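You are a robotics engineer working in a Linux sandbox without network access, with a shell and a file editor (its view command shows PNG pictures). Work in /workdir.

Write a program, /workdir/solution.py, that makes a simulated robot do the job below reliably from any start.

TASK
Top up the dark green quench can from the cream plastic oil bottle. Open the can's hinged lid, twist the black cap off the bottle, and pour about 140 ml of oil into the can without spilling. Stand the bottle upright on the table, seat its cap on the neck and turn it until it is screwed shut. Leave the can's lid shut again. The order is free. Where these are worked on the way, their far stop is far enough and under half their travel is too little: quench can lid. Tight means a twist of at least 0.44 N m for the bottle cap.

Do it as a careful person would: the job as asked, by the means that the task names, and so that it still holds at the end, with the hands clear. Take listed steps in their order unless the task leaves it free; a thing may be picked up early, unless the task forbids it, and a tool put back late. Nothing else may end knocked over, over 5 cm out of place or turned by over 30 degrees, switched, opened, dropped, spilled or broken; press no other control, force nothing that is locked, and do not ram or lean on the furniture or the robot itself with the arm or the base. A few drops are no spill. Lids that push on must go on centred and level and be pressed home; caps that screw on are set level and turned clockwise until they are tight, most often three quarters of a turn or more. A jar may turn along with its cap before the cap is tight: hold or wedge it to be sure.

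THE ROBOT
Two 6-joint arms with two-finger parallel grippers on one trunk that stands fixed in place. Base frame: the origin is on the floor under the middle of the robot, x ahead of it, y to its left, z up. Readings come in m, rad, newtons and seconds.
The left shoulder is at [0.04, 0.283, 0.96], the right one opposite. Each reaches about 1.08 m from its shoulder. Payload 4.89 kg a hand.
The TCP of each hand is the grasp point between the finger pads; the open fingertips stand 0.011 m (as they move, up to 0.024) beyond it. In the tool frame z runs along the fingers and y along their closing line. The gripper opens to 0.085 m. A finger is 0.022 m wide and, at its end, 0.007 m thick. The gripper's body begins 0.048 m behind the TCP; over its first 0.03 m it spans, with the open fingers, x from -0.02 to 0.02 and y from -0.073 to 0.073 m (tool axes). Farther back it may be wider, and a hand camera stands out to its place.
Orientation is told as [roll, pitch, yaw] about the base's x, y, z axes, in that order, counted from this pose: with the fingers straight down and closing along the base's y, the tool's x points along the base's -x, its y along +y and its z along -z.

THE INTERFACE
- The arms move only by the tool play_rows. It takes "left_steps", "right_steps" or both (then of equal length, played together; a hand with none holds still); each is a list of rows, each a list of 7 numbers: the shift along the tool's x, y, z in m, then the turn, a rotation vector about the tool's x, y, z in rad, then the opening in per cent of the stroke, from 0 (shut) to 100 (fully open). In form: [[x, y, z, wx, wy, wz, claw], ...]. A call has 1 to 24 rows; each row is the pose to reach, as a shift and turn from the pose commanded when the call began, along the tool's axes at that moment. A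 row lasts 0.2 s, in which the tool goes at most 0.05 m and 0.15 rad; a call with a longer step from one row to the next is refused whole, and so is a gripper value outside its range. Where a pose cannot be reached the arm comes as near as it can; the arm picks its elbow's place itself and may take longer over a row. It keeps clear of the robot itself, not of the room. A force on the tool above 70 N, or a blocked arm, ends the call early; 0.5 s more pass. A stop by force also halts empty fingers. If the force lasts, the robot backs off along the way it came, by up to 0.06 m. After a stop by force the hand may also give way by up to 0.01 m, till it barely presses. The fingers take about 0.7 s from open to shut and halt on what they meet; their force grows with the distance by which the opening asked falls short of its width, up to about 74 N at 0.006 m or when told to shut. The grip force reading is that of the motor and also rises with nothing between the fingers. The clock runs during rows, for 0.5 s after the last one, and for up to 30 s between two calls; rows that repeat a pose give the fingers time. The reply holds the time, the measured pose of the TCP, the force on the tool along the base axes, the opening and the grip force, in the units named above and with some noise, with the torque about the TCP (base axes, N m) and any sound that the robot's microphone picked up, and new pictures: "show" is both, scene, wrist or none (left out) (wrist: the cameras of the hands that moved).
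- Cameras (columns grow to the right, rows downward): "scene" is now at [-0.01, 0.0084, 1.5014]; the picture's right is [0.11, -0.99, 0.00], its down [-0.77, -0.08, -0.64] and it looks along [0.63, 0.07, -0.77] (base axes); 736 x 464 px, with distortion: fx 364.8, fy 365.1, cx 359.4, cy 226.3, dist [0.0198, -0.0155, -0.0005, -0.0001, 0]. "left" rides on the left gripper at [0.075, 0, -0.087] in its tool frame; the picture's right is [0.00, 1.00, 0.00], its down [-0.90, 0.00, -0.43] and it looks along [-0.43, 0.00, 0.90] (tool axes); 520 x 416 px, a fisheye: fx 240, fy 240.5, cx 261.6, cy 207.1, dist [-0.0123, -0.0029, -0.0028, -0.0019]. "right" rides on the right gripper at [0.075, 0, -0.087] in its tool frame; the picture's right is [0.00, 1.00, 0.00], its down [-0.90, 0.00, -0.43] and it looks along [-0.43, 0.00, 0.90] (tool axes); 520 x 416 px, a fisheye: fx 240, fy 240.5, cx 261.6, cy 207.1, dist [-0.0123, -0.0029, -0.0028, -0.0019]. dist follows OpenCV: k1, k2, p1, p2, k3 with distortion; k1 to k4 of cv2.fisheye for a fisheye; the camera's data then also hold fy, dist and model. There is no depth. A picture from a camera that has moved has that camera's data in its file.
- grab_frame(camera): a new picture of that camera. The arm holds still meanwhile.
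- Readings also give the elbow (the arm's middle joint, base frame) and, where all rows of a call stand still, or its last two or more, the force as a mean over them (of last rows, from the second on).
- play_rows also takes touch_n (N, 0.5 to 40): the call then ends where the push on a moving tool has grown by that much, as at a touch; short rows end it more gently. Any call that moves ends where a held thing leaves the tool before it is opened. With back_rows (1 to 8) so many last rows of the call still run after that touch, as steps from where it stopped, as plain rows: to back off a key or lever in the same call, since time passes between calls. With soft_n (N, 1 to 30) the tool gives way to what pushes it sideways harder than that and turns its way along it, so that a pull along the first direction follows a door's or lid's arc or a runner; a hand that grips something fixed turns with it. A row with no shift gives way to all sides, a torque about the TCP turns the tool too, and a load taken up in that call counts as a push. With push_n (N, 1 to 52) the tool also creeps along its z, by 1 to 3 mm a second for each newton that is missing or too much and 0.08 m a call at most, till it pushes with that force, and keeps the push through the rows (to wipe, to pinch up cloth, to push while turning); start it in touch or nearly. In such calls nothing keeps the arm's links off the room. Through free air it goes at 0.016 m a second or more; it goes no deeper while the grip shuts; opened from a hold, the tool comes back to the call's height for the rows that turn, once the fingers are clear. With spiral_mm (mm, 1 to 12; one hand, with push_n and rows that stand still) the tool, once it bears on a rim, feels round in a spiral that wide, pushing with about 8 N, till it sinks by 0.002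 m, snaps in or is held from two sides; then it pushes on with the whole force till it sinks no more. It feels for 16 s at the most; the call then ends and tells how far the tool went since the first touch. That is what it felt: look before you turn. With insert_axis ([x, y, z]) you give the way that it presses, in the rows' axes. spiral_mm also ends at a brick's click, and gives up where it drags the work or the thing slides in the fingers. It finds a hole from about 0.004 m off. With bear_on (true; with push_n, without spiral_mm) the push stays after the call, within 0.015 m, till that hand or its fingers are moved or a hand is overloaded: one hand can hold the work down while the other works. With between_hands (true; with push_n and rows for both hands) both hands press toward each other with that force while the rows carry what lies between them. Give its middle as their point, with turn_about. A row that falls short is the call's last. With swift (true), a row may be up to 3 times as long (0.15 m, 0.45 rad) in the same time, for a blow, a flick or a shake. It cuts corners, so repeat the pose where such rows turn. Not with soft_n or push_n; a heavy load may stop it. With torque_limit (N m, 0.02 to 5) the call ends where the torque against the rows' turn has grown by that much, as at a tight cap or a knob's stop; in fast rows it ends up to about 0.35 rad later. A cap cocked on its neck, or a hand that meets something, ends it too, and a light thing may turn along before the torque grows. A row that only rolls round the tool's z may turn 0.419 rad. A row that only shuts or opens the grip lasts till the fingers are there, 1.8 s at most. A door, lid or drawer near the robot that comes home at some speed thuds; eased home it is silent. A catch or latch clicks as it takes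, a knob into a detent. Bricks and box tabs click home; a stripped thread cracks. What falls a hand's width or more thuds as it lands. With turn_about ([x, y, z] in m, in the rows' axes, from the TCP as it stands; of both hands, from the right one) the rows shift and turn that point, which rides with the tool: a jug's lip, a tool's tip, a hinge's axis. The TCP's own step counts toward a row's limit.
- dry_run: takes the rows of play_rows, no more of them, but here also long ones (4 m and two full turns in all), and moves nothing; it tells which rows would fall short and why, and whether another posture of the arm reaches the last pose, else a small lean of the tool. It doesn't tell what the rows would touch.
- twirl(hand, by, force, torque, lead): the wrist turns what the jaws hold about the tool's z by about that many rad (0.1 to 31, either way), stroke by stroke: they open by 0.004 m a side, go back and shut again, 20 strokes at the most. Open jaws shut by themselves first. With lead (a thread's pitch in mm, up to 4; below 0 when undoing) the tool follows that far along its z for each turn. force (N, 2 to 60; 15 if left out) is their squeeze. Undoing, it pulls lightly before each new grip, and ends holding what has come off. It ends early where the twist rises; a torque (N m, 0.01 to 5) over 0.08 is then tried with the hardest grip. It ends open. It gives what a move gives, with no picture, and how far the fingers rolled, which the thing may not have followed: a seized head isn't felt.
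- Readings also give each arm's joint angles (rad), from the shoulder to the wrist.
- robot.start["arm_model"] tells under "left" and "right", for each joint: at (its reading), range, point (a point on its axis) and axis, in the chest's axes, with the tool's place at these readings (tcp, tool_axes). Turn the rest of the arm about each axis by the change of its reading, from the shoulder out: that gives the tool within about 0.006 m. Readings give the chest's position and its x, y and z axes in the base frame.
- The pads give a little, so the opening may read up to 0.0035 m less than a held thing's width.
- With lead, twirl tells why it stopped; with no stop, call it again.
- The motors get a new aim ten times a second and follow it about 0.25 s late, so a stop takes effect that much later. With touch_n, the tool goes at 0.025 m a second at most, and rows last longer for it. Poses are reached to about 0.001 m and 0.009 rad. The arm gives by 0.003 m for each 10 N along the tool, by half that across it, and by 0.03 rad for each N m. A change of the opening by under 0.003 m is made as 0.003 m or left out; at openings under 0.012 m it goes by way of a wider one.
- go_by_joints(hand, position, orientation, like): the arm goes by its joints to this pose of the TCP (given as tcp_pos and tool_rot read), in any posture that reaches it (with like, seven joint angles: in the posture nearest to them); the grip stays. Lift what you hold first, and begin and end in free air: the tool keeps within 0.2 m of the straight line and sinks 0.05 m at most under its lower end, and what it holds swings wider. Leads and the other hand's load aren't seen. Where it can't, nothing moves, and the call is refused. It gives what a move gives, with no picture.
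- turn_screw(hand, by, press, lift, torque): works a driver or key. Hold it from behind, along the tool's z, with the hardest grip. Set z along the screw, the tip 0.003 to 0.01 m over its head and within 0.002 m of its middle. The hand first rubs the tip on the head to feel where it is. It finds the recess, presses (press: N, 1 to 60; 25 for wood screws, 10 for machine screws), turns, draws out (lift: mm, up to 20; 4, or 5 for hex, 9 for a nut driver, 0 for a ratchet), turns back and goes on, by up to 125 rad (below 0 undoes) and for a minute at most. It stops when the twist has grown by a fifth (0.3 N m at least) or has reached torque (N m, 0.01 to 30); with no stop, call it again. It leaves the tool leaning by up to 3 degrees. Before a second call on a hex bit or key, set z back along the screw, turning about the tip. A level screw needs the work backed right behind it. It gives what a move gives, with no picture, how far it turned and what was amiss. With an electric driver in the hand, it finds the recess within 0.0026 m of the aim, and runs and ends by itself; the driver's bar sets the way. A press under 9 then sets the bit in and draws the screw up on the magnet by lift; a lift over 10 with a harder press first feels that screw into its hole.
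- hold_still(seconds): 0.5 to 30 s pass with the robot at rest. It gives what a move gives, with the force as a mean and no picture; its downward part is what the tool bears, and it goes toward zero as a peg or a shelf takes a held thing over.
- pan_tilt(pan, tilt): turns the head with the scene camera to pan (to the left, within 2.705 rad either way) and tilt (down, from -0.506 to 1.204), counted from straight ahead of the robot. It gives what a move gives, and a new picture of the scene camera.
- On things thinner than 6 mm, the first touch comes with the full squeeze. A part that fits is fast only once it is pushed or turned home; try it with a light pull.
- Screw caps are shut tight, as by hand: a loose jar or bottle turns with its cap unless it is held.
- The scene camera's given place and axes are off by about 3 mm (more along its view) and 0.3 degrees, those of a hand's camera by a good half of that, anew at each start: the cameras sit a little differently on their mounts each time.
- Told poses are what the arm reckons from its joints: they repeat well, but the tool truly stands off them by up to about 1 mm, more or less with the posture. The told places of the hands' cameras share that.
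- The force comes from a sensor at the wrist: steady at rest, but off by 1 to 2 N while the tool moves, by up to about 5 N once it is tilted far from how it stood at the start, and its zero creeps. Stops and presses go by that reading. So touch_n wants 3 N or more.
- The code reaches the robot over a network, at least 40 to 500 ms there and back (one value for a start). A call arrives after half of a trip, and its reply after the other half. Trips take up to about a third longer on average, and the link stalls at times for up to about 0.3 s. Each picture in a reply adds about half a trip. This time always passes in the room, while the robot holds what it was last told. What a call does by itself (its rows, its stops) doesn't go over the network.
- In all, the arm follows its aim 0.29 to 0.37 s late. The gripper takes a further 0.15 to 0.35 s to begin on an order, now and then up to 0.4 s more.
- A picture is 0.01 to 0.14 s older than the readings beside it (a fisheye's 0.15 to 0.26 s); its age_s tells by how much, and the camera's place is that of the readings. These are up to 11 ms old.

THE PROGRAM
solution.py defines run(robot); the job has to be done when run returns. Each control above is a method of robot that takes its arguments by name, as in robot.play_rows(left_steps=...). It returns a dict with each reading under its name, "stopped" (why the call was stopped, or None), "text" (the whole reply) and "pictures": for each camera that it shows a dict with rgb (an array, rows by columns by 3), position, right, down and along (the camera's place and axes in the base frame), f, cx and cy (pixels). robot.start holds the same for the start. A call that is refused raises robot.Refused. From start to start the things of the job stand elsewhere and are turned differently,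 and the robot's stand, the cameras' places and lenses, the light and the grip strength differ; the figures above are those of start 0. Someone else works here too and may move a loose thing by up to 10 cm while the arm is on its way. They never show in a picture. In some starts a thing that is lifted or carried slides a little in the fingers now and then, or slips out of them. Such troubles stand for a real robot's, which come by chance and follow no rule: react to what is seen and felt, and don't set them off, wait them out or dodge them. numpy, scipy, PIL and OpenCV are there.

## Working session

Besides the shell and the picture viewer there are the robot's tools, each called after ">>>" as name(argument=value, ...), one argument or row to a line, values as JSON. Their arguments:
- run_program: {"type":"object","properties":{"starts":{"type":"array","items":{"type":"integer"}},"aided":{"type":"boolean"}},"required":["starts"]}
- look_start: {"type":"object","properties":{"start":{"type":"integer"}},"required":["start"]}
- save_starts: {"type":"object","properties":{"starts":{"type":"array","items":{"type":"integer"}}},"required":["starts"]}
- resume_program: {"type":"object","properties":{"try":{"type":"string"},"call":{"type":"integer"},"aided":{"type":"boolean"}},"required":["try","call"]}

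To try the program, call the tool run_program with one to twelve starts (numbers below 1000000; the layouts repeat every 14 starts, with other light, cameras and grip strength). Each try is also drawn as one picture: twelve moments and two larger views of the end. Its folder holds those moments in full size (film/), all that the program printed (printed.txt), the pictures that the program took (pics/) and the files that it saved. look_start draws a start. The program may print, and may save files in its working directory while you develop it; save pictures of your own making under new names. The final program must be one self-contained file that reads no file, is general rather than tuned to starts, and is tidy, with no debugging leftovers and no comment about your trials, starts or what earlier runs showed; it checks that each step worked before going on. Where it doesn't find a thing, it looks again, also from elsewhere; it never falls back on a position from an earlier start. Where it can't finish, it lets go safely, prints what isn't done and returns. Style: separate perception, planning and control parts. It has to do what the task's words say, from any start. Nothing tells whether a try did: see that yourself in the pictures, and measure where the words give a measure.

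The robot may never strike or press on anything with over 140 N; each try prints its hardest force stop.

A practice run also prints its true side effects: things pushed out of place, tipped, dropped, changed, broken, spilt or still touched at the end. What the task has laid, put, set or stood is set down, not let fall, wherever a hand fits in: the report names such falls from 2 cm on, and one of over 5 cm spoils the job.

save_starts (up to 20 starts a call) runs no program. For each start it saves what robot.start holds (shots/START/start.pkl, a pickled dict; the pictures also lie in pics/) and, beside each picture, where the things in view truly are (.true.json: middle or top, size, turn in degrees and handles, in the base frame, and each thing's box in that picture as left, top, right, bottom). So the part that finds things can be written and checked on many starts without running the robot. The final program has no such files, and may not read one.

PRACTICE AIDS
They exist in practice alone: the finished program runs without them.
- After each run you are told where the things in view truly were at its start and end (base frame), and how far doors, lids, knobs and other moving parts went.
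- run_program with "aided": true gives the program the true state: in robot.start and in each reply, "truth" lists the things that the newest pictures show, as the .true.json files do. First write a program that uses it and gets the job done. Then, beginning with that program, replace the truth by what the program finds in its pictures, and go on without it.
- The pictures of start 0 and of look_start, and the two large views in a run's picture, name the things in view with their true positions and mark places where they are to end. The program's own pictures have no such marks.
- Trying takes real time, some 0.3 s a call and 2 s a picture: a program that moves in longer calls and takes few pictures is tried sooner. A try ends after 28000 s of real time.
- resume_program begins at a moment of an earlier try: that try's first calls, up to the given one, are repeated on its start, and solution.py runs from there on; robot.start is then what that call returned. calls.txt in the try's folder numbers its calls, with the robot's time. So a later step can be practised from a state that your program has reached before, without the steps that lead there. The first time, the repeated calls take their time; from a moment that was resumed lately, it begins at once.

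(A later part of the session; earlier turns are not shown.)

```bash
cd /workdir; cat src/b_see.py; cat dev/lib0.py
```

```text
# ======================================================================================
# Perception
# ======================================================================================

class View:
    """A picture with its camera. Colours are logarithms, so a cast or gain is only an offset."""

    def __init__(self, picture):
        self.rgb = np.asarray(picture["rgb"])
        self.eye = np.asarray(picture["position"], float)
        u, _, v = np.linalg.svd(np.column_stack([picture[k] for k in ("right", "down", "along")]))
        self.axes = u @ v
        self.focal = np.array([picture["f"], picture.get("fy", picture["f"])], float)
        self.middle = np.array([picture["cx"], picture["cy"]], float)
        self.dist = np.append(np.asarray(picture.get("dist", []), float), np.zeros(5))
        self.fisheye = picture.get("model") == "fisheye"
        self.log = np.log(cv2.GaussianBlur(self.rgb.astype(np.float32), (0, 0), 0.7) + 10.0)

    def pixels(self, points):
        """Where points show, and whether they are inside the picture."""
        c = (np.asarray(points, float) - self.eye) @ self.axes
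        k, radial = self.dist, np.hypot(c[..., 0], c[..., 1]) + 1e-12
        off_axis = np.arctan2(radial, c[..., 2])
        if self.fisheye:
            t2 = off_axis ** 2
            bent = off_axis * (1 + t2 * (k[0] + t2 * (k[1] + t2 * (k[2] + t2 * k[3]))))
            flat = c[..., :2] * (bent / radial)[..., None]
        else:
            x, y = (c[..., i] / np.maximum(c[..., 2], 1e-6) for i in (0, 1))
            r2 = x * x + y * y
            gain = 1 + r2 * (k[0] + r2 * (k[1] + r2 * k[4]))
            flat = np.stack([x * gain + 2 * k[2] * x * y + k[3] * (r2 + 2 * x * x),
                             y * gain + 2 * k[3] * x * y + k[2] * (r2 + 2 * y * y)], -1)
        uv = flat * self.focal + self.middle
        size = np.array(self.rgb.shape[1::-1])
        return uv, (off_axis < 1.05) & np.all((uv > 1) & (uv < size - 2), -1)

    def colours(self, points):
        """Log colours at points in space; NaN outside the picture."""
        uv, inside = self.pixels(points)
        where = [uv[..., 1].ravel(), uv[..., 0].ravel()]
        found = np.stack([map_coordinates(self.log[..., i], where, order=1, mode="nearest")
                          for i in range(3)], -1).reshape(*inside.shape, 3)
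        return np.where(inside[..., None], found, np.nan)

    def across(self, points, axis=UP):
        """Unit vectors at the points, square to both the line of sight and the axis."""
        return unit(np.cross(np.asarray(points) - self.eye, axis))


def brightness(c):
    return c.mean(-1)


def redness(c):
    return c[..., 0] - c[..., 2]


def greenness(c):
    return c[..., 1] - c[..., 0]


def share(values, scale):
    """Mean over the last axis of values/scale, each counted within -1..1 and unseen ones as 0."""
    return np.nan_to_num(np.clip(values / scale, -1, 1)).mean(-1)


def best_place(score, places, step):
    """The best of these places, sharpened on a finer grid, and its score."""
    best = places[np.argmax(score(places))]
    ticks = np.linspace(-step, step, 9)
    near = best + np.stack(np.meshgrid(ticks, ticks), -1).reshape(-1, 2)
    values = score(near)
    return near[np.argmax(values)], float(values.max())


def find_table(views):
    """The brown rectangle whose edge stands out best from the wall and floor round it."""
    ticks = np.linspace(-0.92, 0.92, 12)
    outward = np.repeat([[1.0, 0.0], [-1.0, 0.0], [0.0, 1.0], [0.0, -1.0]], len(ticks), 0)
    edge = (outward + np.tile(ticks, 4)[:, None] * outward[:, ::-1]) * TABLE_HALF

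    def score(centres, angle, gap):
        axes = Table((0, 0), angle).axes
        total = 0.0
        for view in views:
            inner, outer = (view.colours(np.insert(centres[:, None] + (edge + s * gap * outward) @ axes,
                                                   2, TABLE_Z, -1)) for s in (-1, 1))
            total = total + share(redness(inner - outer) - greenness(inner - outer), 0.15)
        return total / len(views)

    def search(xs, ys, angles, gap):
        centres = np.stack(np.meshgrid(xs, ys), -1).reshape(-1, 2)
        values = np.array([score(centres, angle, gap) for angle in angles])
        i, j = np.unravel_index(np.argmax(values), values.shape)
        return centres[j], angles[i], values[i, j]

    centre, angle, value = search(np.arange(0.55, 1.05, 0.025), np.arange(-0.45, 0.46, 0.025),
                                  np.radians(np.arange(-75, 76, 7.5)), 0.03)
    for reach, sweep, gap in ((0.03, 0.1, 0.014), (0.008, 0.025, 0.007)):
        ticks9 = np.linspace(-1, 1, 9)
        centre, angle, value = search(centre[0] + reach * ticks9, centre[1] + reach * ticks9,
                                      angle + sweep * ticks9, gap)
    return (Table(centre, angle), value) if value > 0.3 else (None, value)


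def table_colour(view, table):
    return np.nanmedian(view.colours(np.insert(table.grid(0.03, 0.02), 2, TABLE_Z, -1)), 0)


def upright_samples(view, places, heights, offsets):
    """Colours on the cross-sections of things that stand at the places: [place, sample, rgb]."""
    feet = np.insert(places, 2, TABLE_Z, -1)
    side = view.across(feet)
    return view.colours(feet[:, None] + np.outer(heights, UP) + side[:, None] * np.asarray(offsets)[:, None])


def spot_bottle(view, table):
    """Rough place of the capped bottle: a bright outline with a dark top."""
    ground = brightness(table_colour(view, table))
    heights = np.tile(np.linspace(0.01, 0.16, 8), 2)
    sides = np.repeat([-1.0, 1.0], 8)

    def score(places):
        def level(h, offsets):
            return brightness(upright_samples(view, places, h, offsets))
        inner = level(heights, sides * (bottle_radius(heights) - 0.006))
        outer = level(heights, sides * (bottle_radius(heights) + 0.006))
        neck = level(np.full(3, 0.158), np.array([-0.008, 0, 0.008]))
        cap = level(np.full(3, 0.199), np.array([-0.008, 0, 0.008]))
        return (share(inner - ground, 1.0) + share(inner - outer, 1.0) + 0.5 * share(neck - cap, 1.2)) / 2.5

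    place, value = best_place(score, table.grid(0.008, 0.0), 0.008)
    return (place, value) if value > 0.5 else (None, value)


def spot_can(view, table):
    """Rough place of the can: a green outline, darker than the table."""
    ground = table_colour(view, table)
    heights = np.tile(np.linspace(0.03, 0.18, 7), 2)
    sides = np.repeat([-1.0, 1.0], 7)

    def green(c):
        return greenness(c) + 0.5 * (c[..., 1] - c[..., 2]) - 0.15 * brightness(c)

    def score(places):
        inner, outer = (upright_samples(view, places, heights, sides * (CAN_RADIUS + d)) for d in (-0.01, 0.012))
        feet = np.insert(places, 2, TABLE_Z, -1)[:, None]
        away = heading(np.arctan2(*(feet - view.eye)[..., 1::-1].transpose(2, 0, 1)) + np.linspace(-1, 1, 7))
        top, past = (view.colours(feet + (LID_Z - TABLE_Z) * UP + (LID_RADIUS + d) * away) for d in (-0.012, 0.014))
        foot, before = (view.colours(feet - r * away) for r in (0.048, 0.09))
        ends = share(green(top - past), 0.2) + share(green(foot - before), 0.3)
        return (share(green(inner - ground), 0.3) + share(green(inner - outer), 0.25) + 0.5 * ends) / 3

    place, value = best_place(score, table.grid(0.008, 0.02), 0.008)
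    return (place, value) if value > 0.45 else (None, value)


def spot_tins(view, table):
    """Places of low, strongly yellow things on the table."""
    places = table.grid(0.005, -0.01)
    c = view.colours(np.insert(places, 2, TABLE_Z + 0.022, -1)) - table_colour(view, table)
    hits = places[np.nan_to_num(c[:, :2].mean(-1) - c[:, 2]) > 0.33]
    found = []
    while len(hits) >= 12:
        crowd = np.linalg.norm(hits[:, None] - hits, axis=-1) < 0.05
        group = crowd[np.argmax(crowd.sum(1))]
        if group.sum() < 12:
            break
        found.append(hits[group].mean(0))
        hits = hits[~group]
    return found


import numpy as np, cv2, pickle, time
from scipy.spatial.transform import Rotation as Rot
R0 = np.diag([-1.0, 1.0, -1.0])
UP = np.array([0, 0, 1.0])
def unit(v):
    v = np.asarray(v, float); return v / np.linalg.norm(v)
def rotv(v): return Rot.from_rotvec(v).as_matrix()
def logr(R): return Rot.from_matrix(R).as_rotvec()
def from_rpy(a): return Rot.from_euler('xyz', a).as_matrix() @ R0
def to_rpy(R):
    import warnings
    with warnings.catch_warnings():
        warnings.simplefilter('ignore')
        return Rot.from_matrix(R @ R0).as_euler('xyz')
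def hdir(a): return np.array([np.cos(a), np.sin(a), 0.0])
def frame(z, xh):
    z = unit(z); x = unit(np.asarray(xh, float) - z * np.dot(xh, z)); return np.column_stack([x, np.cross(z, x), z])
def wrap(a): return (a + np.pi) % (2 * np.pi) - np.pi

class Kin:
    A2, A3, D4, D5, D6 = 0.425, 0.392, 0.134, 0.1, 0.2421
    def __init__(s, side, start):
        s.s = 1 if side == 'left' else -1
        m = start['arm_model'][side]
        s.base = np.array(m['point'][0]) + np.array(start['chest position'])
        s.lim = np.array(m['range'])
    def fk(s, q):
        psi = -s.s * q[0]; x = hdir(psi); y = hdir(psi + np.pi / 2)
        el = s.base + s.A2 * (np.sin(q[1]) * x + np.cos(q[1]) * UP)
        a = q[1] + q[3]
        w1 = el + s.A3 * (np.sin(a) * x + np.cos(a) * UP)
        w2 = w1 - s.s * s.D4 * y
        t = a - q[4]
        R = rotv(UP * psi) @ rotv([0, t, 0])
        wc = w2 + s.D5 * R[:, 0]
        R = R @ rotv([s.s * (q[5] - np.pi / 2), 0, 0]) @ rotv([0, 0, s.s * q[6]]) @ R0
        return wc + s.D6 * R[:, 2], R, (el, w1, w2, wc)
    def ik(s, p, R, flip):
        wc = p - s.D6 * R[:, 2] - s.base
        r = np.hypot(wc[0], wc[1])
        if r < s.D4 + 0.02: return None
        psi = np.arctan2(wc[1], wc[0]) + s.s * np.arcsin(s.D4 / r)
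        x = hdir(psi); y = hdir(psi + np.pi / 2); z = R[:, 2]
        q6 = np.arccos(np.clip(-s.s * z @ y, -1, 1)) * (-1 if flip else 1)
        sg = np.sign(np.sin(q6))
        t = np.arctan2(-sg * z @ x, -sg * z @ UP)
        u = wc @ x - s.D5 * np.cos(t); v = wc[2] + s.D5 * np.sin(t)
        c = (u * u + v * v - s.A2 ** 2 - s.A3 ** 2) / (2 * s.A2 * s.A3)
        if abs(c) > 1: return None
        q4 = np.arccos(c)
        q2 = np.arctan2(u, v) - np.arctan2(s.A3 * np.sin(q4), s.A2 + s.A3 * c)
        q5 = wrap(q2 + q4 - t - 1.8) + 1.8
        M = (rotv(UP * psi) @ rotv([0, t, 0]) @ rotv([s.s * (q6 - np.pi / 2), 0, 0])).T @ R @ R0
        q7 = s.s * np.arctan2(M[1, 0], M[0, 0])
        return np.array([-s.s * psi, q2, 0, q4, q5, q6, q7])

class Arm:
    def __init__(s, bot, side):
        s.bot, s.side = bot, side
        s.kin = Kin(side, bot.robot.start)
        s.claw = 100.0
        s.sync()
        if s.width < 0.08: s.claw = 0.0
    def get(s, k): return np.array(s.bot.last[f'{s.side}_{k}'])
    @property
    def pos(s): return s.get('tcp_pos')
    @property
    def rot(s): return from_rpy(s.get('tool_rot'))
    @property
    def q(s): return s.get('joint angles')
    @property
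    def force(s): return s.get('ft_force')
    @property
    def torque(s): return s.get('ft_torque')
    @property
    def width(s): return float(s.get('grip_width'))
    def sync(s): s.p, s.R = s.pos, s.rot
    def rows(s, poses, claw):
        return [[*map(float, s.R.T @ (p - s.p)), *map(float, logr(s.R.T @ R)), float(claw)] for p, R in poses]
    def line(s, p, R, step=0.04, turn=0.12, p0=None, R0_=None):
        p0 = s.p if p0 is None else p0; Ra = s.R if R0_ is None else R0_
        w = logr(Ra.T @ R)
        n = max(1, int(np.ceil(max(np.linalg.norm(p - p0) / step, np.linalg.norm(w) / turn))))
        return [(p0 + (p - p0) * k / n, Ra @ rotv(w * k / n)) for k in range(1, n + 1)]
    def play(s, poses, claw=None, **kw):
        if claw is not None: s.claw = claw
        for i in range(0, len(poses), 24):
            part = poses[i:i + 24]
            r = s.bot.call('play_rows', **{f'{s.side}_steps': s.rows(part, s.claw)}, **kw)
            if r['stopped']:
                s.sync(); return r
            s.p, s.R = part[-1]
        return r
    def move(s, p=None, R=None, claw=None, step=0.04, turn=0.12, **kw):
        p = s.p if p is None else np.asarray(p, float); R = s.R if R is None else R
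        return s.play(s.line(p, R, step, turn), claw, **kw)
    def grip(s, claw, n=1, **kw): return s.play([(s.p, s.R)] * n, claw, **kw)
    def joints(s, p, R, flip):
        q = s.kin.ik(np.asarray(p, float), R, flip)
        r = s.bot.call('go_by_joints', hand=s.side, position=[float(v) for v in p], orientation=[float(v) for v in to_rpy(R)], like=[float(v) for v in q])
        s.sync(); return r
    def campose(s, eye, target, xh):
        # tool pose that puts the camera at eye, looking at target, picture-up towards xh
        C = frame(np.asarray(target) - eye, xh)
        R = C @ rotv([0, np.arcsin(0.4305), 0])
        return eye - R @ np.array([0.075, 0, -0.087]), R

class Bot:
    def __init__(s, robot, verbose=True):
        s.robot = robot; s.last = robot.start; s.verbose = verbose; s.log = []
        s.L = Arm(s, 'left'); s.R = Arm(s, 'right')
    def call(s, name, **kw):
        r = getattr(s.robot, name)(**kw)
        if 'left_tcp_pos' in r: s.last = r
        if s.verbose and (r.get('stopped') or name not in ('play_rows', 'grab_frame', 'hold_still')):
            extra = [l for l in r['text'].split('\n') if not l.startswith(('left_', 'right_', 'chest', 'head'))]
            print('  [%s]' % name, r.get('stopped'), extra)
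        return r
    def look(s, cam): return s.call('grab_frame', camera=cam)['pictures'][cam]
def truth(r, name):
    t = r['truth']; t = t['things'] if isinstance(t, dict) else t
    for x in t:
        if x['name'] == name: return x
def jmove(arm, p, R, claw=None, speed=1.0):
    q0 = arm.kin.ik(arm.p, arm.R, arm.q[5] < 0); q1 = arm.kin.ik(np.asarray(p, float), R, arm.q[5] < 0)
    assert q1 is not None and np.all(q1 >= arm.kin.lim[:, 0]) and np.all(q1 <= arm.kin.lim[:, 1]), q1
    for n in range(1, 200):
        P = [arm.kin.fk(q0 + (q1 - q0) * k / n)[:2] for k in range(n + 1)]
        if all(np.linalg.norm(a[0] - c[0]) < 0.045 * speed and np.linalg.norm(logr(a[1].T @ c[1])) < 0.14 * speed for a, c in zip(P, P[1:])): break
    P = P[1:]
    for i in range(0, len(P), 18): r = arm.play(P[i:i + 18], claw)
    e = np.linalg.norm(arm.pos - p)
    if e > 0.004: print('SHORT', e, r['text'])
    return r
```

```bash
cd /workdir; cat dev/e2.py; echo ------; cat dev/e3.py; echo ------; cat dev/e4.py; echo -----; cat dev/e5.py; echo ----; cat dev/cam.py dev/mont.py; cat dev/t_reach2.py
```

```text
def mean(b, side, s=2):
    r = b.call('hold_still', seconds=s); return np.array(r[side + '_mean force'])
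def run(robot):
    b = Bot(robot); R = b.R; L = b.L
    np.set_printoptions(precision=4, suppress=True)
    lid = truth(robot.start, 'quench can lid')
    piv = np.array(lid['pivot']); k0 = np.array(lid['handles'][0]); ax = unit(lid['axis']); h = unit((piv - k0) * [1, 1, 0]); ax = np.cross(UP, h)
    def pose(a, tilt):
        p = piv + rotv(ax * np.radians(a)) @ (k0 - piv)
        u = rotv(ax * np.radians(tilt)) @ UP
        return p, frame(-u, h)
    p, Rk = pose(0, 20)
    print(R.kin.ik(p, Rk, False))
    R.move(p - 0.10 * Rk[:, 2], Rk, claw=55)
    b.look('right')
    R.move(p, step=0.02); b.look('right')
    print('free', mean(b, 'right'))
    r = R.grip(24, 4); print(r['text'])
    for a0 in (0, 10, 20, 30):
        R.play([pose(a, 20) for a in np.linspace(a0, a0 + 10, 4)[1:]])
        print(a0 + 10, mean(b, 'right', 1), R.torque, R.width, R.get('grasp_force'), R.pos - R.p)
    b.look('right')
    r = R.grip(55, 4); r = b.call('hold_still', seconds=2); print(r['text'])
    r = b.call('grab_frame', camera='scene'); print(truth(r, 'quench can lid'), truth(r, 'oil quench can'))
    now = truth(r, 'quench can lid')['now']
    p, Rk = pose(now, 20)
    R.move(p, Rk, step=0.02); R.grip(24, 4)
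    for a0 in np.arange(now, 100, 10):
        a1 = min(a0 + 10, 104)
        R.play([pose(a, 20 + max(0, a - 60) * 0.4) for a in np.linspace(a0, a1, 4)[1:]])
        print(a1, mean(b, 'right', 1), R.torque, R.width, R.get('grasp_force'), R.pos - R.p)
    b.look('right')
    r = R.grip(55, 4); r = b.call('hold_still', seconds=2); print(r['text'])
    R.move(R.p - 0.10 * R.R[:, 2])
    r = b.call('grab_frame', camera='scene'); print(truth(r, 'quench can lid'), truth(r, 'oil quench can'))
    c = np.array(lid['centre'])
    R.move(R.p + [0, 0, 0.05], claw=100)
    p, Rr = R.campose(c + [-0.01, 0, 0.28], c, [-1, 0, 0]); R.move(p, Rr); b.look('right')
    p, Rr = R.campose(c + [-0.08, 0.06, 0.28], c, [-1, 0, 0]); R.move(p, Rr); b.look('right')
    R.move([0.45, -0.35, 1.25], R0)
------
def mean(b, side, s=2):
    r = b.call('hold_still', seconds=s); return np.array(r[side + '_mean force'])
def run(robot):
    b = Bot(robot); R = b.R; L = b.L
    np.set_printoptions(precision=4, suppress=True)
    bc = np.array([0.659, 0.325, 0.87]); can = np.array([0.59, -0.126, 0.97])
    d = hdir(np.radians(-5)); Rg = frame(d, UP)
    L.joints(bc - 0.12 * d + [0, 0, 0.2], Rg, True)
    L.move(bc - 0.12 * d); b.look('left')
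    L.move(bc, step=0.02); b.look('left')
    for i in range(3): print('empty', mean(b, 'left', 3))
    for c in (80, 77, 74, 0):
        L.grip(c, 4); print(c, L.width, L.get('grasp_force'), L.force, L.pos - L.p)
    b.look('left')
    L.move(bc + [0, 0, 0.02], step=0.01)
    for i in range(3): print('full', mean(b, 'left', 3), L.pos - L.p)
    W = np.array([0.64, 0.12, 0.87])
    L.move(W + [0, 0, 0.02], frame(hdir(np.radians(-20)), UP), step=0.02)
    print('full', mean(b, 'left', 3))
    r = L.move(W - [0, 0, 0.005], step=0.002, touch_n=4); print(L.pos, L.force)
    r = b.call('grab_frame', camera='scene'); cap = np.array(truth(r, 'bottle cap')['centre']); print(cap, truth(r, 'quenching oil bottle'))
    Rc = frame(-UP, hdir(np.radians(200)))
    R.move(cap + [0, 0, 0.12], Rc, claw=70); b.look('right'); b.look('left')
    R.move(cap + [0, 0, 0.014], step=0.02); b.look('right'); b.look('left')
    print(R.q, R.force, R.torque)
    r = R.grip(0, 5); print(r['text']); b.look('left')
    for k in range(3):
        r = b.call('twirl', hand='right', by=-3.0, force=40, torque=2.0, lead=-3.0); print(r['text']); R.sync(); b.look('left')
        r = b.call('grab_frame', camera='scene'); print(truth(r, 'bottle cap'), truth(r, 'quenching oil bottle'))
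        if R.width < 0.038: break
------
def mean(b, side, s=2):
    r = b.call('hold_still', seconds=s); return np.array(r[side + '_mean force'])
PROF = np.array([[0, 0.0145], [0.018, 0.017], [0.022, 0.016], [0.066, 0.035], [0.198, 0.035]])
def run(robot):
    b = Bot(robot); R = b.R; L = b.L
    np.set_printoptions(precision=4, suppress=True)
    can = np.array([0.59, -0.126, 0.97])
    R.move(R.p + [0, 0, 0.03], step=0.01); b.look('left'); b.look('right')
    R.move(R.p + [0, 0, 0.10]); b.look('right'); b.look('left')
    p, Rr = R.campose(can + [0.03, 0.0, 0.25], can, [-1, 0, 0]); R.move(p, Rr); b.look('right')
    p, Rr = R.campose(can + [-0.12, -0.06, 0.24], can, [-1, -0.5, 0]); R.move(p, Rr); b.look('right')
    d = hdir(np.radians(-100)); z = hdir(np.radians(-10))
    def pose(deg):
        t = np.radians(deg); ax = np.cos(t) * UP + np.sin(t) * d; e = np.cos(t) * d - np.sin(t) * UP
        back = np.interp(deg, [0, 50, 70], [0.12, 0.03, 0.015])
        h = np.interp(deg, [0, 50, 70, 90], [0.06, 0.055, 0.045, 0.035])
        lip = can - back * d + h * UP
        return lip - 0.0145 * e - 0.1006 * ax - 0.002 * z, frame(z, ax)
    L.move(L.p + [0, 0, 0.04], step=0.01)
    L.move(*pose(0), step=0.02)
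    for i in range(2): print(0, b.last['time_s'], mean(b, 'left', 2))
    a = 0
    for nxt in (20, 40, 50, 55, 60, 63, 66, 69, 72, 75, 78, 81):
        L.play([pose(x) for x in np.linspace(a, nxt, int(np.ceil((nxt - a) / 2.5)) + 1)[1:]]); a = nxt
        if a >= 60: b.look('left'); b.look('right')
        for i in range(1 if a < 60 else 4):
            f = mean(b, 'left', 0.5); print(a, b.last['time_s'], f, np.degrees(np.arccos(L.rot[2, 0])).round(2), L.torque, [l for l in b.last['text'].split('\n') if 'sound' in l or 'hear' in l])
    for nxt in (60, 50, 40, 20, 0):
        L.play([pose(x) for x in np.linspace(a, nxt, int(np.ceil((a - nxt) / 2.5)) + 1)[1:]]); a = nxt
        print(a, b.last['time_s'], mean(b, 'left', 1))
    b.look('left'); b.look('right')
    p, Rr = R.campose(can + [0.03, 0.0, 0.25], can, [-1, 0, 0]); R.move(p, Rr); b.look('right')
    for i in range(10): print(0, b.last['time_s'], mean(b, 'left', 8), b.last['right_mean force'])
-----
def mean(b, side, s=2):
    r = b.call('hold_still', seconds=s); return np.array(r[side + '_mean force'])
def run(robot):
    b = Bot(robot); R = b.R; L = b.L
    np.set_printoptions(precision=4, suppress=True)
    can = np.array([0.59, -0.126, 0.97])
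    R.move(R.p + [0, 0, 0.03], step=0.01)
    R.move(R.p + [0, 0, 0.12])
    p, Rr = R.campose(can + [0.0, 0.0, 0.25], can, [-1, 0, 0]); jmove(R, p, Rr); b.look('right')
    p, Rr = R.campose(can + [-0.09, 0.0, 0.20], can, [-1, 0, 0]); jmove(R, p, Rr); b.look('right')
    p, Rr = can + [0.13, 0.06, 0.13], frame(-UP, hdir(-np.pi / 2)); jmove(R, p, Rr); b.look('right')
    d = hdir(np.radians(-100)); z = hdir(np.radians(-10))
    def pose(deg):
        t = np.radians(deg); ax = np.cos(t) * UP + np.sin(t) * d; e = np.cos(t) * d - np.sin(t) * UP
        back = np.interp(deg, [0, 50, 70], [0.12, 0.03, 0.015])
        h = np.interp(deg, [0, 50, 70, 90], [0.06, 0.055, 0.045, 0.035])
        lip = can - back * d + h * UP
        return lip - 0.0145 * e - 0.1006 * ax - 0.002 * z, frame(z, ax)
    L.move(L.p + [0, 0, 0.04], step=0.01)
    L.move(*pose(0), step=0.02)
    def noise():
        p0 = L.p.copy()
        F = []
        for i in range(6): r = L.grip(0, 3); F.append(r['left_mean force'][2])
        print('still rows', F); F = []
        for dv in ([0, 0, 0.004], [0, 0, -0.004], [0.004, 0, 0]):
            for i in range(8):
                r = L.play([(p0 + dv, L.R)] + [(p0, L.R)] * 2); F.append(float(mean(b, 'left', 0.5)[2]))
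            print(dv, b.last['time_s'], F, np.mean(F)); F = []
    noise()
    a = 0
    for nxt in (60, 72, 74, 76, 78, 80, 82, 84):
        L.play([pose(x) for x in np.linspace(a, nxt, int(np.ceil((nxt - a) / 2.5)) + 1)[1:]]); a = nxt
        for i in range(1 if a < 76 else 4):
            b.look('right'); t = b.last['time_s']
            f = mean(b, 'left', 2); print(a, t, f, np.degrees(np.arccos(L.rot[2, 0])).round(2), L.torque)
        b.look('left')
    for nxt in (60, 0):
        L.play([pose(x) for x in np.linspace(a, nxt, int(np.ceil((a - nxt) / 2.5)) + 1)[1:]]); a = nxt
        print(a, b.last['time_s'], mean(b, 'left', 1))
    b.look('right')
    noise()
    L.move(L.p + [0, 0.05, 0])
    p, Rr = R.campose(can + [-0.09, 0.0, 0.20], can, [-1, 0, 0]); jmove(R, p, Rr); b.look('right')
    p, Rr = R.campose(can + [0.0, 0.0, 0.25], can, [-1, 0, 0]); jmove(R, p, Rr); b.look('right')
----
import numpy as np, cv2, json
class Cam:
    def __init__(s, d):
        s.rgb = d['rgb']; s.o = np.array(d['position'], float)
        A = np.column_stack([d['right'], d['down'], d['along']]); u, _, v = np.linalg.svd(A); s.A = u @ v
        s.f = np.array([d['f'], d.get('fy', d['f'])]); s.c = np.array([d['cx'], d['cy']]); s.k = np.array(d['dist'], float); s.fish = d['model'] == 'fisheye'
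        s.K = np.array([[s.f[0], 0, s.c[0]], [0, s.f[1], s.c[1]], [0, 0, 1]])
    def proj(s, P):
        P = np.asarray(P, float); X = (P - s.o) @ s.A
        if s.fish:
            r = np.hypot(X[..., 0], X[..., 1]) + 1e-12; t = np.arctan2(r, X[..., 2]); t2 = t * t
            td = t * (1 + t2 * (s.k[0] + t2 * (s.k[1] + t2 * (s.k[2] + t2 * s.k[3]))))
            return X[..., :2] * (td / r)[..., None] * s.f + s.c
        x, y = X[..., 0] / X[..., 2], X[..., 1] / X[..., 2]; r2 = x * x + y * y; k = s.k
        g = 1 + r2 * (k[0] + r2 * (k[1] + r2 * k[4]))
        return np.stack([x * g + 2 * k[2] * x * y + k[3] * (r2 + 2 * x * x), y * g + k[2] * (r2 + 2 * y * y) + 2 * k[3] * x * y], -1) * s.f + s.c
    def ray(s, uv):
        uv = np.asarray(uv, float); sh = uv.shape[:-1]; u = uv.reshape(-1, 1, 2)
        n = (cv2.fisheye.undistortPoints(u, s.K, s.k) if s.fish else cv2.undistortPoints(u, s.K, s.k)).reshape(-1, 2)
        d = np.column_stack([n, np.ones(len(n))]) @ s.A.T
        return (d / np.linalg.norm(d, axis=1)[:, None]).reshape(*sh, 3)
    def at(s, uv, z):
        d = s.ray(uv); return s.o + d * ((z - s.o[2]) / d[..., 2])[..., None]
def load(p):
    p = p[:-4] if p.endswith('.png') else p
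    d = json.load(open(p + '.json')); d['rgb'] = cv2.imread(p + '.png')[:, :, ::-1].copy(); return Cam(d)
def ortho(cam, c, a, b, w, h, res):
    u = (np.arange(int(w / res)) + .5) * res - w / 2; v = (np.arange(int(h / res)) + .5) * res - h / 2
    P = np.array(c) + u[None, :, None] * np.array(a) + v[:, None, None] * np.array(b)
    m = cam.proj(P).astype(np.float32)
    return cv2.remap(cam.rgb, m[..., 0], m[..., 1], cv2.INTER_CUBIC)
def grid(im, res, step=0.01):
    im = (255 * (im / 255.) ** 0.7).astype(np.uint8); h, w = im.shape[:2]
    for k in range(-30, 31):
        x = int(round(w / 2 + k * step / res)); y = int(round(h / 2 + k * step / res))
        col = (255, 0, 0) if k % 5 == 0 else (255, 255, 0)
        if 0 <= x < w: im[::4, x] = col
        if 0 <= y < h: im[y, ::4] = col
    return im
import sys,cv2,numpy as np
# usage: mont.py out scale cols gamma files...
out,sc,cols,g=sys.argv[1],float(sys.argv[2]),int(sys.argv[3]),float(sys.argv[4])
ims=[]
for f in sys.argv[5:]:
    im=cv2.imread(f); im=(255*(im/255.)**g).astype(np.uint8)
    im=cv2.resize(im,None,fx=sc,fy=sc,interpolation=cv2.INTER_CUBIC if sc>1 else cv2.INTER_AREA)
    cv2.putText(im,'/'.join(f.split('/')[-3::2])[:-4],(4,14),0,0.45,(0,255,255),1); ims.append(im)
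h=max(i.shape[0] for i in ims); w=max(i.shape[1] for i in ims)
W=np.zeros((h*((len(ims)+cols-1)//cols),w*cols,3),np.uint8)
for k,i in enumerate(ims): W[k//cols*h:k//cols*h+i.shape[0],k%cols*w:k%cols*w+i.shape[1]]=i
cv2.imwrite(out,W)
from lib0 import *
import json
for st in (3,6,7,11,9,10):
    d=pickle.load(open(f'../shots/{st}/start.pkl','rb')); k=Kin('right',d)
    T=json.load(open(f'../shots/{st}/pics/000_scene.true.json'))['things']; lid=T[0]
    piv=np.array(lid['pivot']); k0=np.array(lid['handles'][0]); h=unit((piv-k0)*[1,1,0]); ax=np.cross(UP,h)
    print(st,np.round(lid['centre'][:2],2),round(np.degrees(np.arctan2(h[1],h[0]))))
    for gam in range(-90,91,15):
        out=[]
        for a in (0,30,60,80,90,105):
            Q=rotv(ax*np.radians(a)); p=piv+Q@(k0-piv); n=Q@UP; y=Q@rotv(UP*np.radians(gam))@ax
            ok=[]
            for lam in range(-120,121,5):
                u=rotv(y*np.radians(lam))@n
                q=k.ik(p+0.01*u,frame(-u,np.cross(y,u)),False)
                if q is not None and q[3]>0.15: ok.append(lam)
            out.append(f'{a}:{min(ok,key=abs)}' if ok else f'{a}:-')
        print('    ',gam,*out)
```

```bash
cd /workdir; for r in runs/*; do echo $r; ls $r; ls $r/pics | wc -l; done; cat shots/0/pics/000_scene.true.json
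```

```text
runs/002_start0
calls.txt
film
film.png
pics
printed.txt
solution.py
18
runs/003_start0
calls.txt
film
film.png
pics
printed.txt
solution.py
22
runs/004_start0
calls.txt
film
film.png
pics
printed.txt
solution.py
26
runs/005_start0
calls.txt
film
film.png
pics
printed.txt
solution.py
52
runs/006_start0
calls.txt
film
film.png
pics
printed.txt
solution.py
6
runs/007_start0
calls.txt
film
film.png
pics
printed.txt
solution.py
76
{"time_s": 0.0, "things": [{"name": "quench can lid", "centre": [0.589, -0.124, 0.976], "handles": [[0.578, -0.099, 1.0]], "moves": "turns", "axis": [0.91, 0.41, 0.0], "pivot": [0.614, -0.18, 0.974], "now": -0.0, "shut_open": [0.0, 105.0], "box": [427, 156, 483, 193]}, {"name": "quenching oil bottle", "centre": [0.659, 0.325, 0.889], "size": [0.07, 0.07, 0.198], "yaw": -168.0, "tilt": 0, "foot_top_z": [0.79, 0.988], "box": [245, 138, 283, 203]}, {"name": "oil quench can", "centre": [0.59, -0.126, 0.88], "size": [0.12, 0.12, 0.18], "yaw": -156.0, "tilt": 0, "foot_top_z": [0.79, 0.97], "box": [407, 172, 480, 252]}, {"name": "welding table", "top": [0.773, 0.01, 0.79], "size": [0.68, 0.475], "yaw": -90.0}, {"name": "bottle cap", "centre": [0.659, 0.325, 0.983], "size": [0.036, 0.036, 0.016], "yaw": -168.0, "tilt": 0, "foot_top_z": [0.975, 0.991], "box": [246, 127, 262, 143]}]}
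```

View /workdir/start0/pics/000_scene.png

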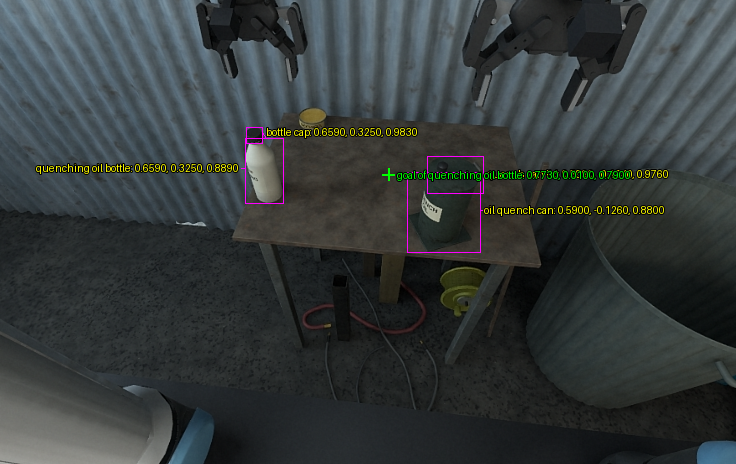

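```bash
cd /workdir; ls runs/002_start0/pics runs/003_start0/pics runs/004_start0/pics | grep png | tr '\n' ' '; python3 dev/mont.py /tmp/m.png 0.75 4 0.7 runs/003_start0/pics/*right.png
```

```text
000_left.png 000_right.png 000_scene.png 032_right.png 034_right.png 038_left.png 039_scene.png 041_left.png 042_scene.png 000_left.png 000_right.png 000_scene.png 002_right.png 005_right.png 018_right.png 022_scene.png 050_right.png 055_scene.png 059_right.png 061_right.png 068_left.png 070_left.png 081_left.png 092_scene.png 094_right.png 095_left.png 097_right.png 098_left.png 101_left.png 104_left.png 105_scene.png 108_left.png 109_scene.png 
```

View /tmp/m.png

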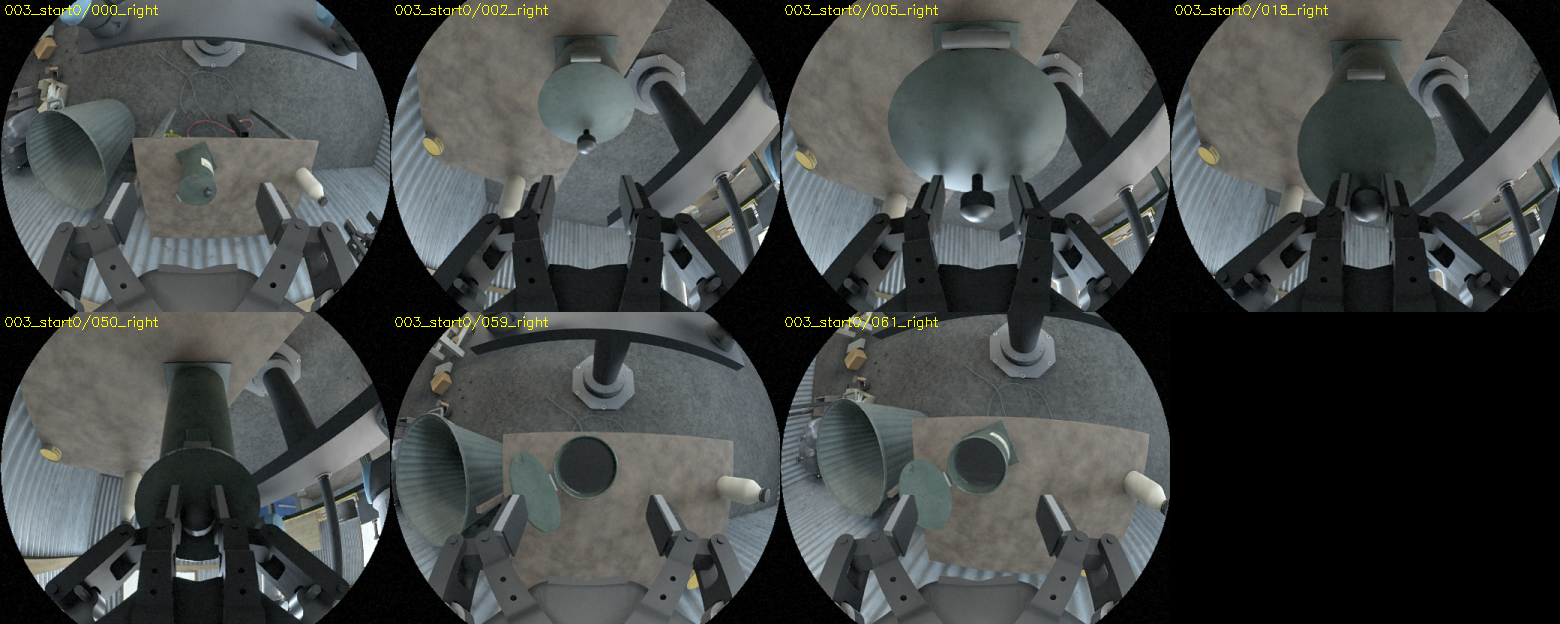

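```bash
cd /workdir; ls runs/005_start0/pics runs/007_start0/pics | grep png | tr '\n' ' '; P=runs/004_start0/pics; Q=runs/005_start0/pics; python3 dev/mont.py /tmp/m.png 0.9 4 0.7 $P/068_left.png $P/070_left.png $P/081_left.png $P/094_right.png $P/097_right.png $P/108_left.png $(ls $Q/*png | sed -n 4,7p) runs/007_start0/pics/230_left.png runs/007_start0/pics/251_left.png
```

```text
111_scene.png 113_left.png 114_right.png 116_right.png 117_left.png 120_right.png 122_right.png 138_left.png 139_right.png 146_left.png 147_right.png 153_left.png 154_right.png 161_left.png 162_right.png 168_left.png 169_right.png 176_left.png 177_right.png 183_left.png 184_right.png 191_left.png 192_right.png 208_left.png 209_right.png 212_right.png 112_scene.png 118_right.png 120_right.png 122_right.png 187_right.png 189_left.png 191_right.png 193_left.png 195_right.png 197_left.png 199_right.png 202_right.png 204_right.png 206_right.png 208_left.png 210_right.png 212_right.png 215_right.png 217_right.png 219_left.png 221_right.png 223_right.png 225_right.png 227_right.png 230_left.png 232_right.png 234_right.png 236_right.png 238_right.png 240_left.png 242_right.png 244_right.png 247_right.png 249_right.png 251_left.png 257_right.png 317_right.png 319_right.png 
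```

View /tmp/m.png

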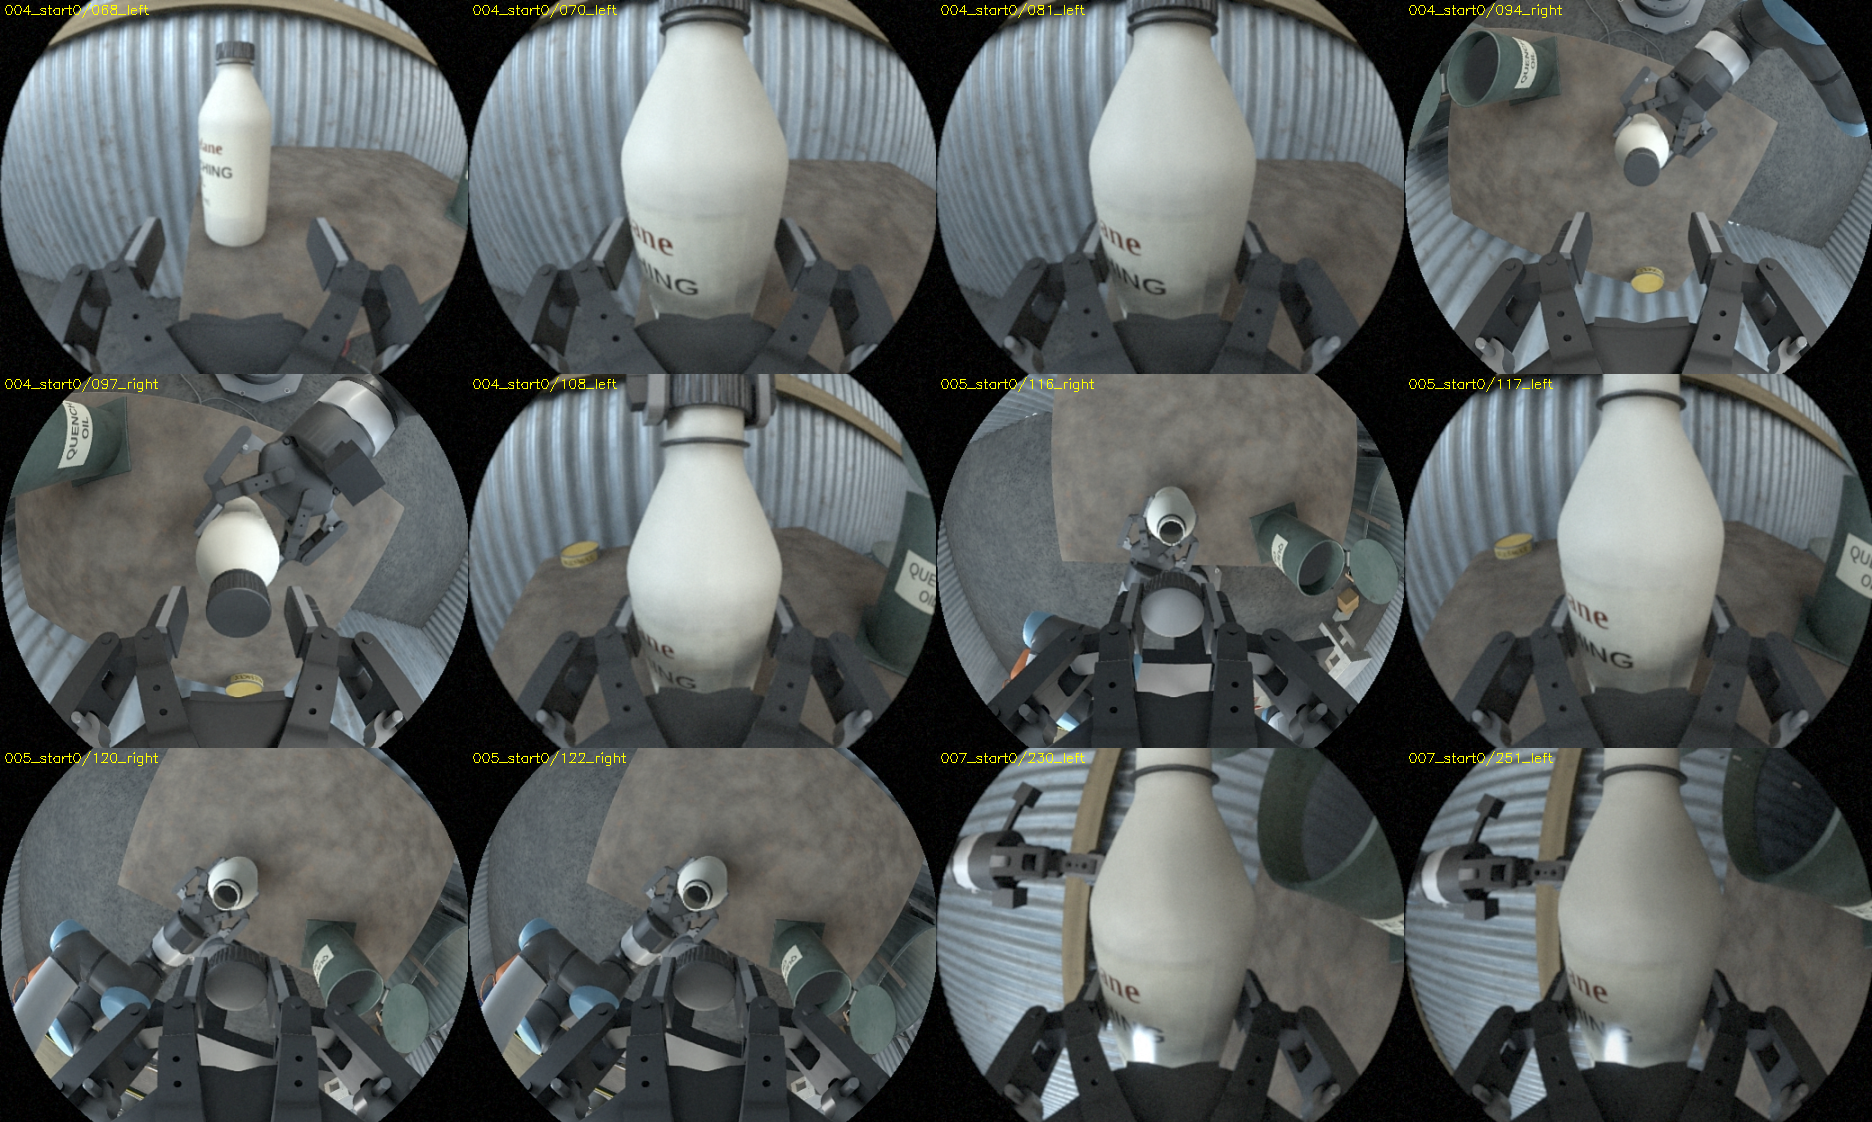

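```bash
cd /workdir; P=runs/004_start0/pics; Q=runs/005_start0/pics; python3 dev/mont.py /tmp/m.png 0.9 4 0.7 $P/081_left.png $P/095_left.png $P/098_left.png $P/101_left.png $P/104_left.png $P/108_left.png $Q/113_left.png $Q/117_left.png; cat runs/004_start0/printed.txt | cut -c1-260 | head -120; sed -n 52,95p runs/004_start0/calls.txt | cut -c1-200
```

```text
  [go_by_joints] None ['time_s: 79.3']
empty [ 1.38 -3.59  0.91]
empty [ 1.36 -3.61  0.91]
empty [ 1.38 -3.62  0.91]
80 0.0684 0.1 [ 1.5 -3.6  0.9] [-0.0014  0.0002  0.0001]
77 0.0677 14.1 [ 1.6 -3.7  0.8] [-0.0014  0.0001  0.0001]
74 0.0677 42.2 [ 1.2 -3.7  0.7] [-0.0015  0.0001  0.0001]
0 0.0677 72.4 [ 1.1 -3.3  1.3] [-0.0016  0.0001  0.0001]
full [ 1.6  -3.46  0.76] [-0.001   0.0005 -0.0008]
full [ 1.61 -3.45  0.75] [-0.001   0.0005 -0.0008]
full [ 1.61 -3.45  0.76] [-0.001   0.0005 -0.0008]
full [ 1.84 -2.62 -2.8 ]
  [play_rows] stopped in row 4 (left hand): the force on the tool changed by as much as was asked; the commanded pose now lies on the row's line, as far along as the tool got ['time_s: 121.5', "left joints allow a turn about the tool's z of: [2.967, -2.967]", 
[0.64   0.12   0.8875] [ 2.  -3.1 -2.4]
[0.642 0.119 0.984] {'name': 'quenching oil bottle', 'centre': [0.642, 0.119, 0.889], 'size': [0.07, 0.07, 0.198], 'yaw': 176.0, 'tilt': 0, 'foot_top_z': [0.79, 0.988]}
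[0.576 0.757 0.    0.89  1.642 1.571 0.225] [0.1 0.9 0.1] [-0.13  0.02  0.01]
time_s: 130.1
left_tcp_pos: [0.6401, 0.1195, 0.8875]
left_tool_rot: [-0.911, 1.567, 1.885]
left_ft_force: [2.2, -5.2, -0.4]
left_mean force: [1.89, -4.31, -0.56]
left_ft_torque: [0.15, 0.14, 0.12]
left_grip_width: 0.0671
left_grasp_force: 73.8
left_joint angles: [0.225, 0.503, 0.0, 2.138, 1.068, -1.45, -0.003]
left_elbow: [0.2579, 0.3669, 1.332]
right_tcp_pos: [0.6419, 0.1185, 0.9964]
right_tool_rot: [0.004, 0.007, 0.353]
right_ft_force: [0.2, 3.3, 0.6]
right_mean force: [0.15, 2.18, 0.44]
right_ft_torque: [0.0, 0.16, 0.05]
right_grip_width: 0.0347
right_grasp_force: 73.6
right_joint angles: [0.576, 0.756, 0.0, 0.892, 1.642, 1.566, 0.222]
right_elbow: [0.3012, -0.255, 1.269]
right joints allow a turn about the tool's z of: [2.793, -3.142]
chest position: [0.0001, 0.0, 0.9599]
chest axes: [[1.0, 0.0, 0.0], [0.0, 1.0, 0.0], [0.0, 0.0, 1.0]]
head pan, tilt: [0.11, 0.883]
  [twirl] None ['time_s: 154.3', 'fingers rolled: -3.002', 'strokes: 3']
time_s: 154.3
left_tcp_pos: [0.6403, 0.1201, 0.8884]
left_tool_rot: [2.84, 1.571, -0.647]
left_ft_force: [1.6, -3.2, -3.2]
left_mean force: [1.87, -3.07, -3.61]
left_ft_torque: [0.01, 0.15, 0.28]
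left_grip_width: 0.0671
left_grasp_force: 73.6
left_joint angles: [0.225, 0.503, 0.0, 2.14, 1.072, -1.452, 0.0]
left_elbow: [0.2579, 0.3669, 1.332]
right_tcp_pos: [0.6423, 0.1197, 0.9981]
right_tool_rot: [0.004, 0.005, 1.253]
right_ft_force: [0.3, 0.4, 0.2]
right_mean force: [0.21, 0.47, 0.54]
right_ft_torque: [-0.05, 0.06, 0.01]
right_grip_width: 0.052
right_grasp_force: 0.1
right_joint angles: [0.578, 0.761, 0.0, 0.88, 1.634, 1.571, -0.675]
right_elbow: [0.3021, -0.2541, 1.2678]
chest position: [0.0002, 0.0, 0.9599]
chest axes: [[1.0, 0.0, -0.0001], [0.0, 1.0, 0.0], [0.0001, 0.0, 1.0]]
head pan, tilt: [0.11, 0.883]
fingers rolled: -3.002
strokes: 3
{'name': 'bottle cap', 'centre': [0.642, 0.12, 0.986], 'size': [0.036, 0.036, 0.016], 'yaw': -13.0, 'tilt': 0, 'foot_top_z': [0.978, 0.994]} {'name': 'quenching oil bottle', 'centre': [0.642, 0.12, 0.89], 'size': [0.07, 0.07, 0.198], 'yaw': 176.0, 'tilt': 0, '
  [twirl] it has come off its thread and is still held ['time_s: 163.1', 'fingers rolled: -1.92', 'strokes: 2', 'stopped: it has come off its thread and is still held']
time_s: 163.1
left_tcp_pos: [0.6403, 0.1201, 0.8885]
left_tool_rot: [2.815, 1.571, -0.672]
left_ft_force: [2.0, -2.9, -3.1]
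left_ft_torque: [0.0, 0.14, 0.23]
left_grip_width: 0.0671
left_grasp_force: 73.8
left_joint angles: [0.225, 0.503, 0.0, 2.14, 1.072, -1.452, 0.0]
left_elbow: [0.2579, 0.3669, 1.332]
right_tcp_pos: [0.642, 0.1197, 1.0044]
right_tool_rot: [0.007, -0.007, -3.11]
right_ft_force: [0.1, 0.8, -0.3]
right_ft_torque: [-0.11, 0.02, 0.01]
right_grip_width: 0.0353
right_grasp_force: 73.6
right_joint angles: [0.579, 0.763, 0.0, 0.86, 1.613, 1.573, -2.595]
right_elbow: [0.3019, -0.254, 1.2672]
chest position: [0.0002, 0.0, 0.9599]
chest axes: [[1.0, 0.0, -0.0001], [0.0, 1.0, 0.0], [0.0001, 0.0, 1.0]]
head pan, tilt: [0.11, 0.883]
fingers rolled: -1.92
strokes: 2
stopped: it has come off its thread and is still held
{'name': 'bottle cap', 'centre': [0.642, 0.12, 0.992], 'size': [0.036, 0.036, 0.016], 'yaw': 97.0, 'tilt': 1, 'foot_top_z': [0.984, 1.001]} {'name': 'quenching oil bottle', 'centre': [0.642, 0.12, 0.89], 'size': [0.07, 0.07, 0.198], 'yaw': 176.0, 'tilt': 0, 'f
52 79.3 s go_by_joints
53 81.0 s play_rows
54 81.1 s grab_frame
55 83.2 s play_rows
56 83.3 s grab_frame
57 86.9 s hold_still
58 90.5 s hold_still
59 94.1 s hold_still
60 96.0 s play_rows
61 97.5 s play_rows
62 99.4 s play_rows
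63 100.9 s play_rows
64 101.0 s grab_frame
65 102.9 s play_rows
66 106.5 s hold_still
67 110.1 s hold_still
68 113.7 s hold_still
69 116.5 s play_rows
70 120.1 s hold_still
71 121.5 s play_rows
72 121.6 s grab_frame
73 125.1 s play_rows
74 125.2 s grab_frame
75 125.3 s grab_frame
76 127.3 s play_rows
77 127.4 s grab_frame
78 127.5 s grab_frame
79 130.1 s play_rows
80 130.1 s grab_frame
81 154.3 s twirl
82 154.4 s grab_frame
83 154.5 s grab_frame
84 163.1 s twirl
85 163.2 s grab_frame
86 163.3 s grab_frame
```

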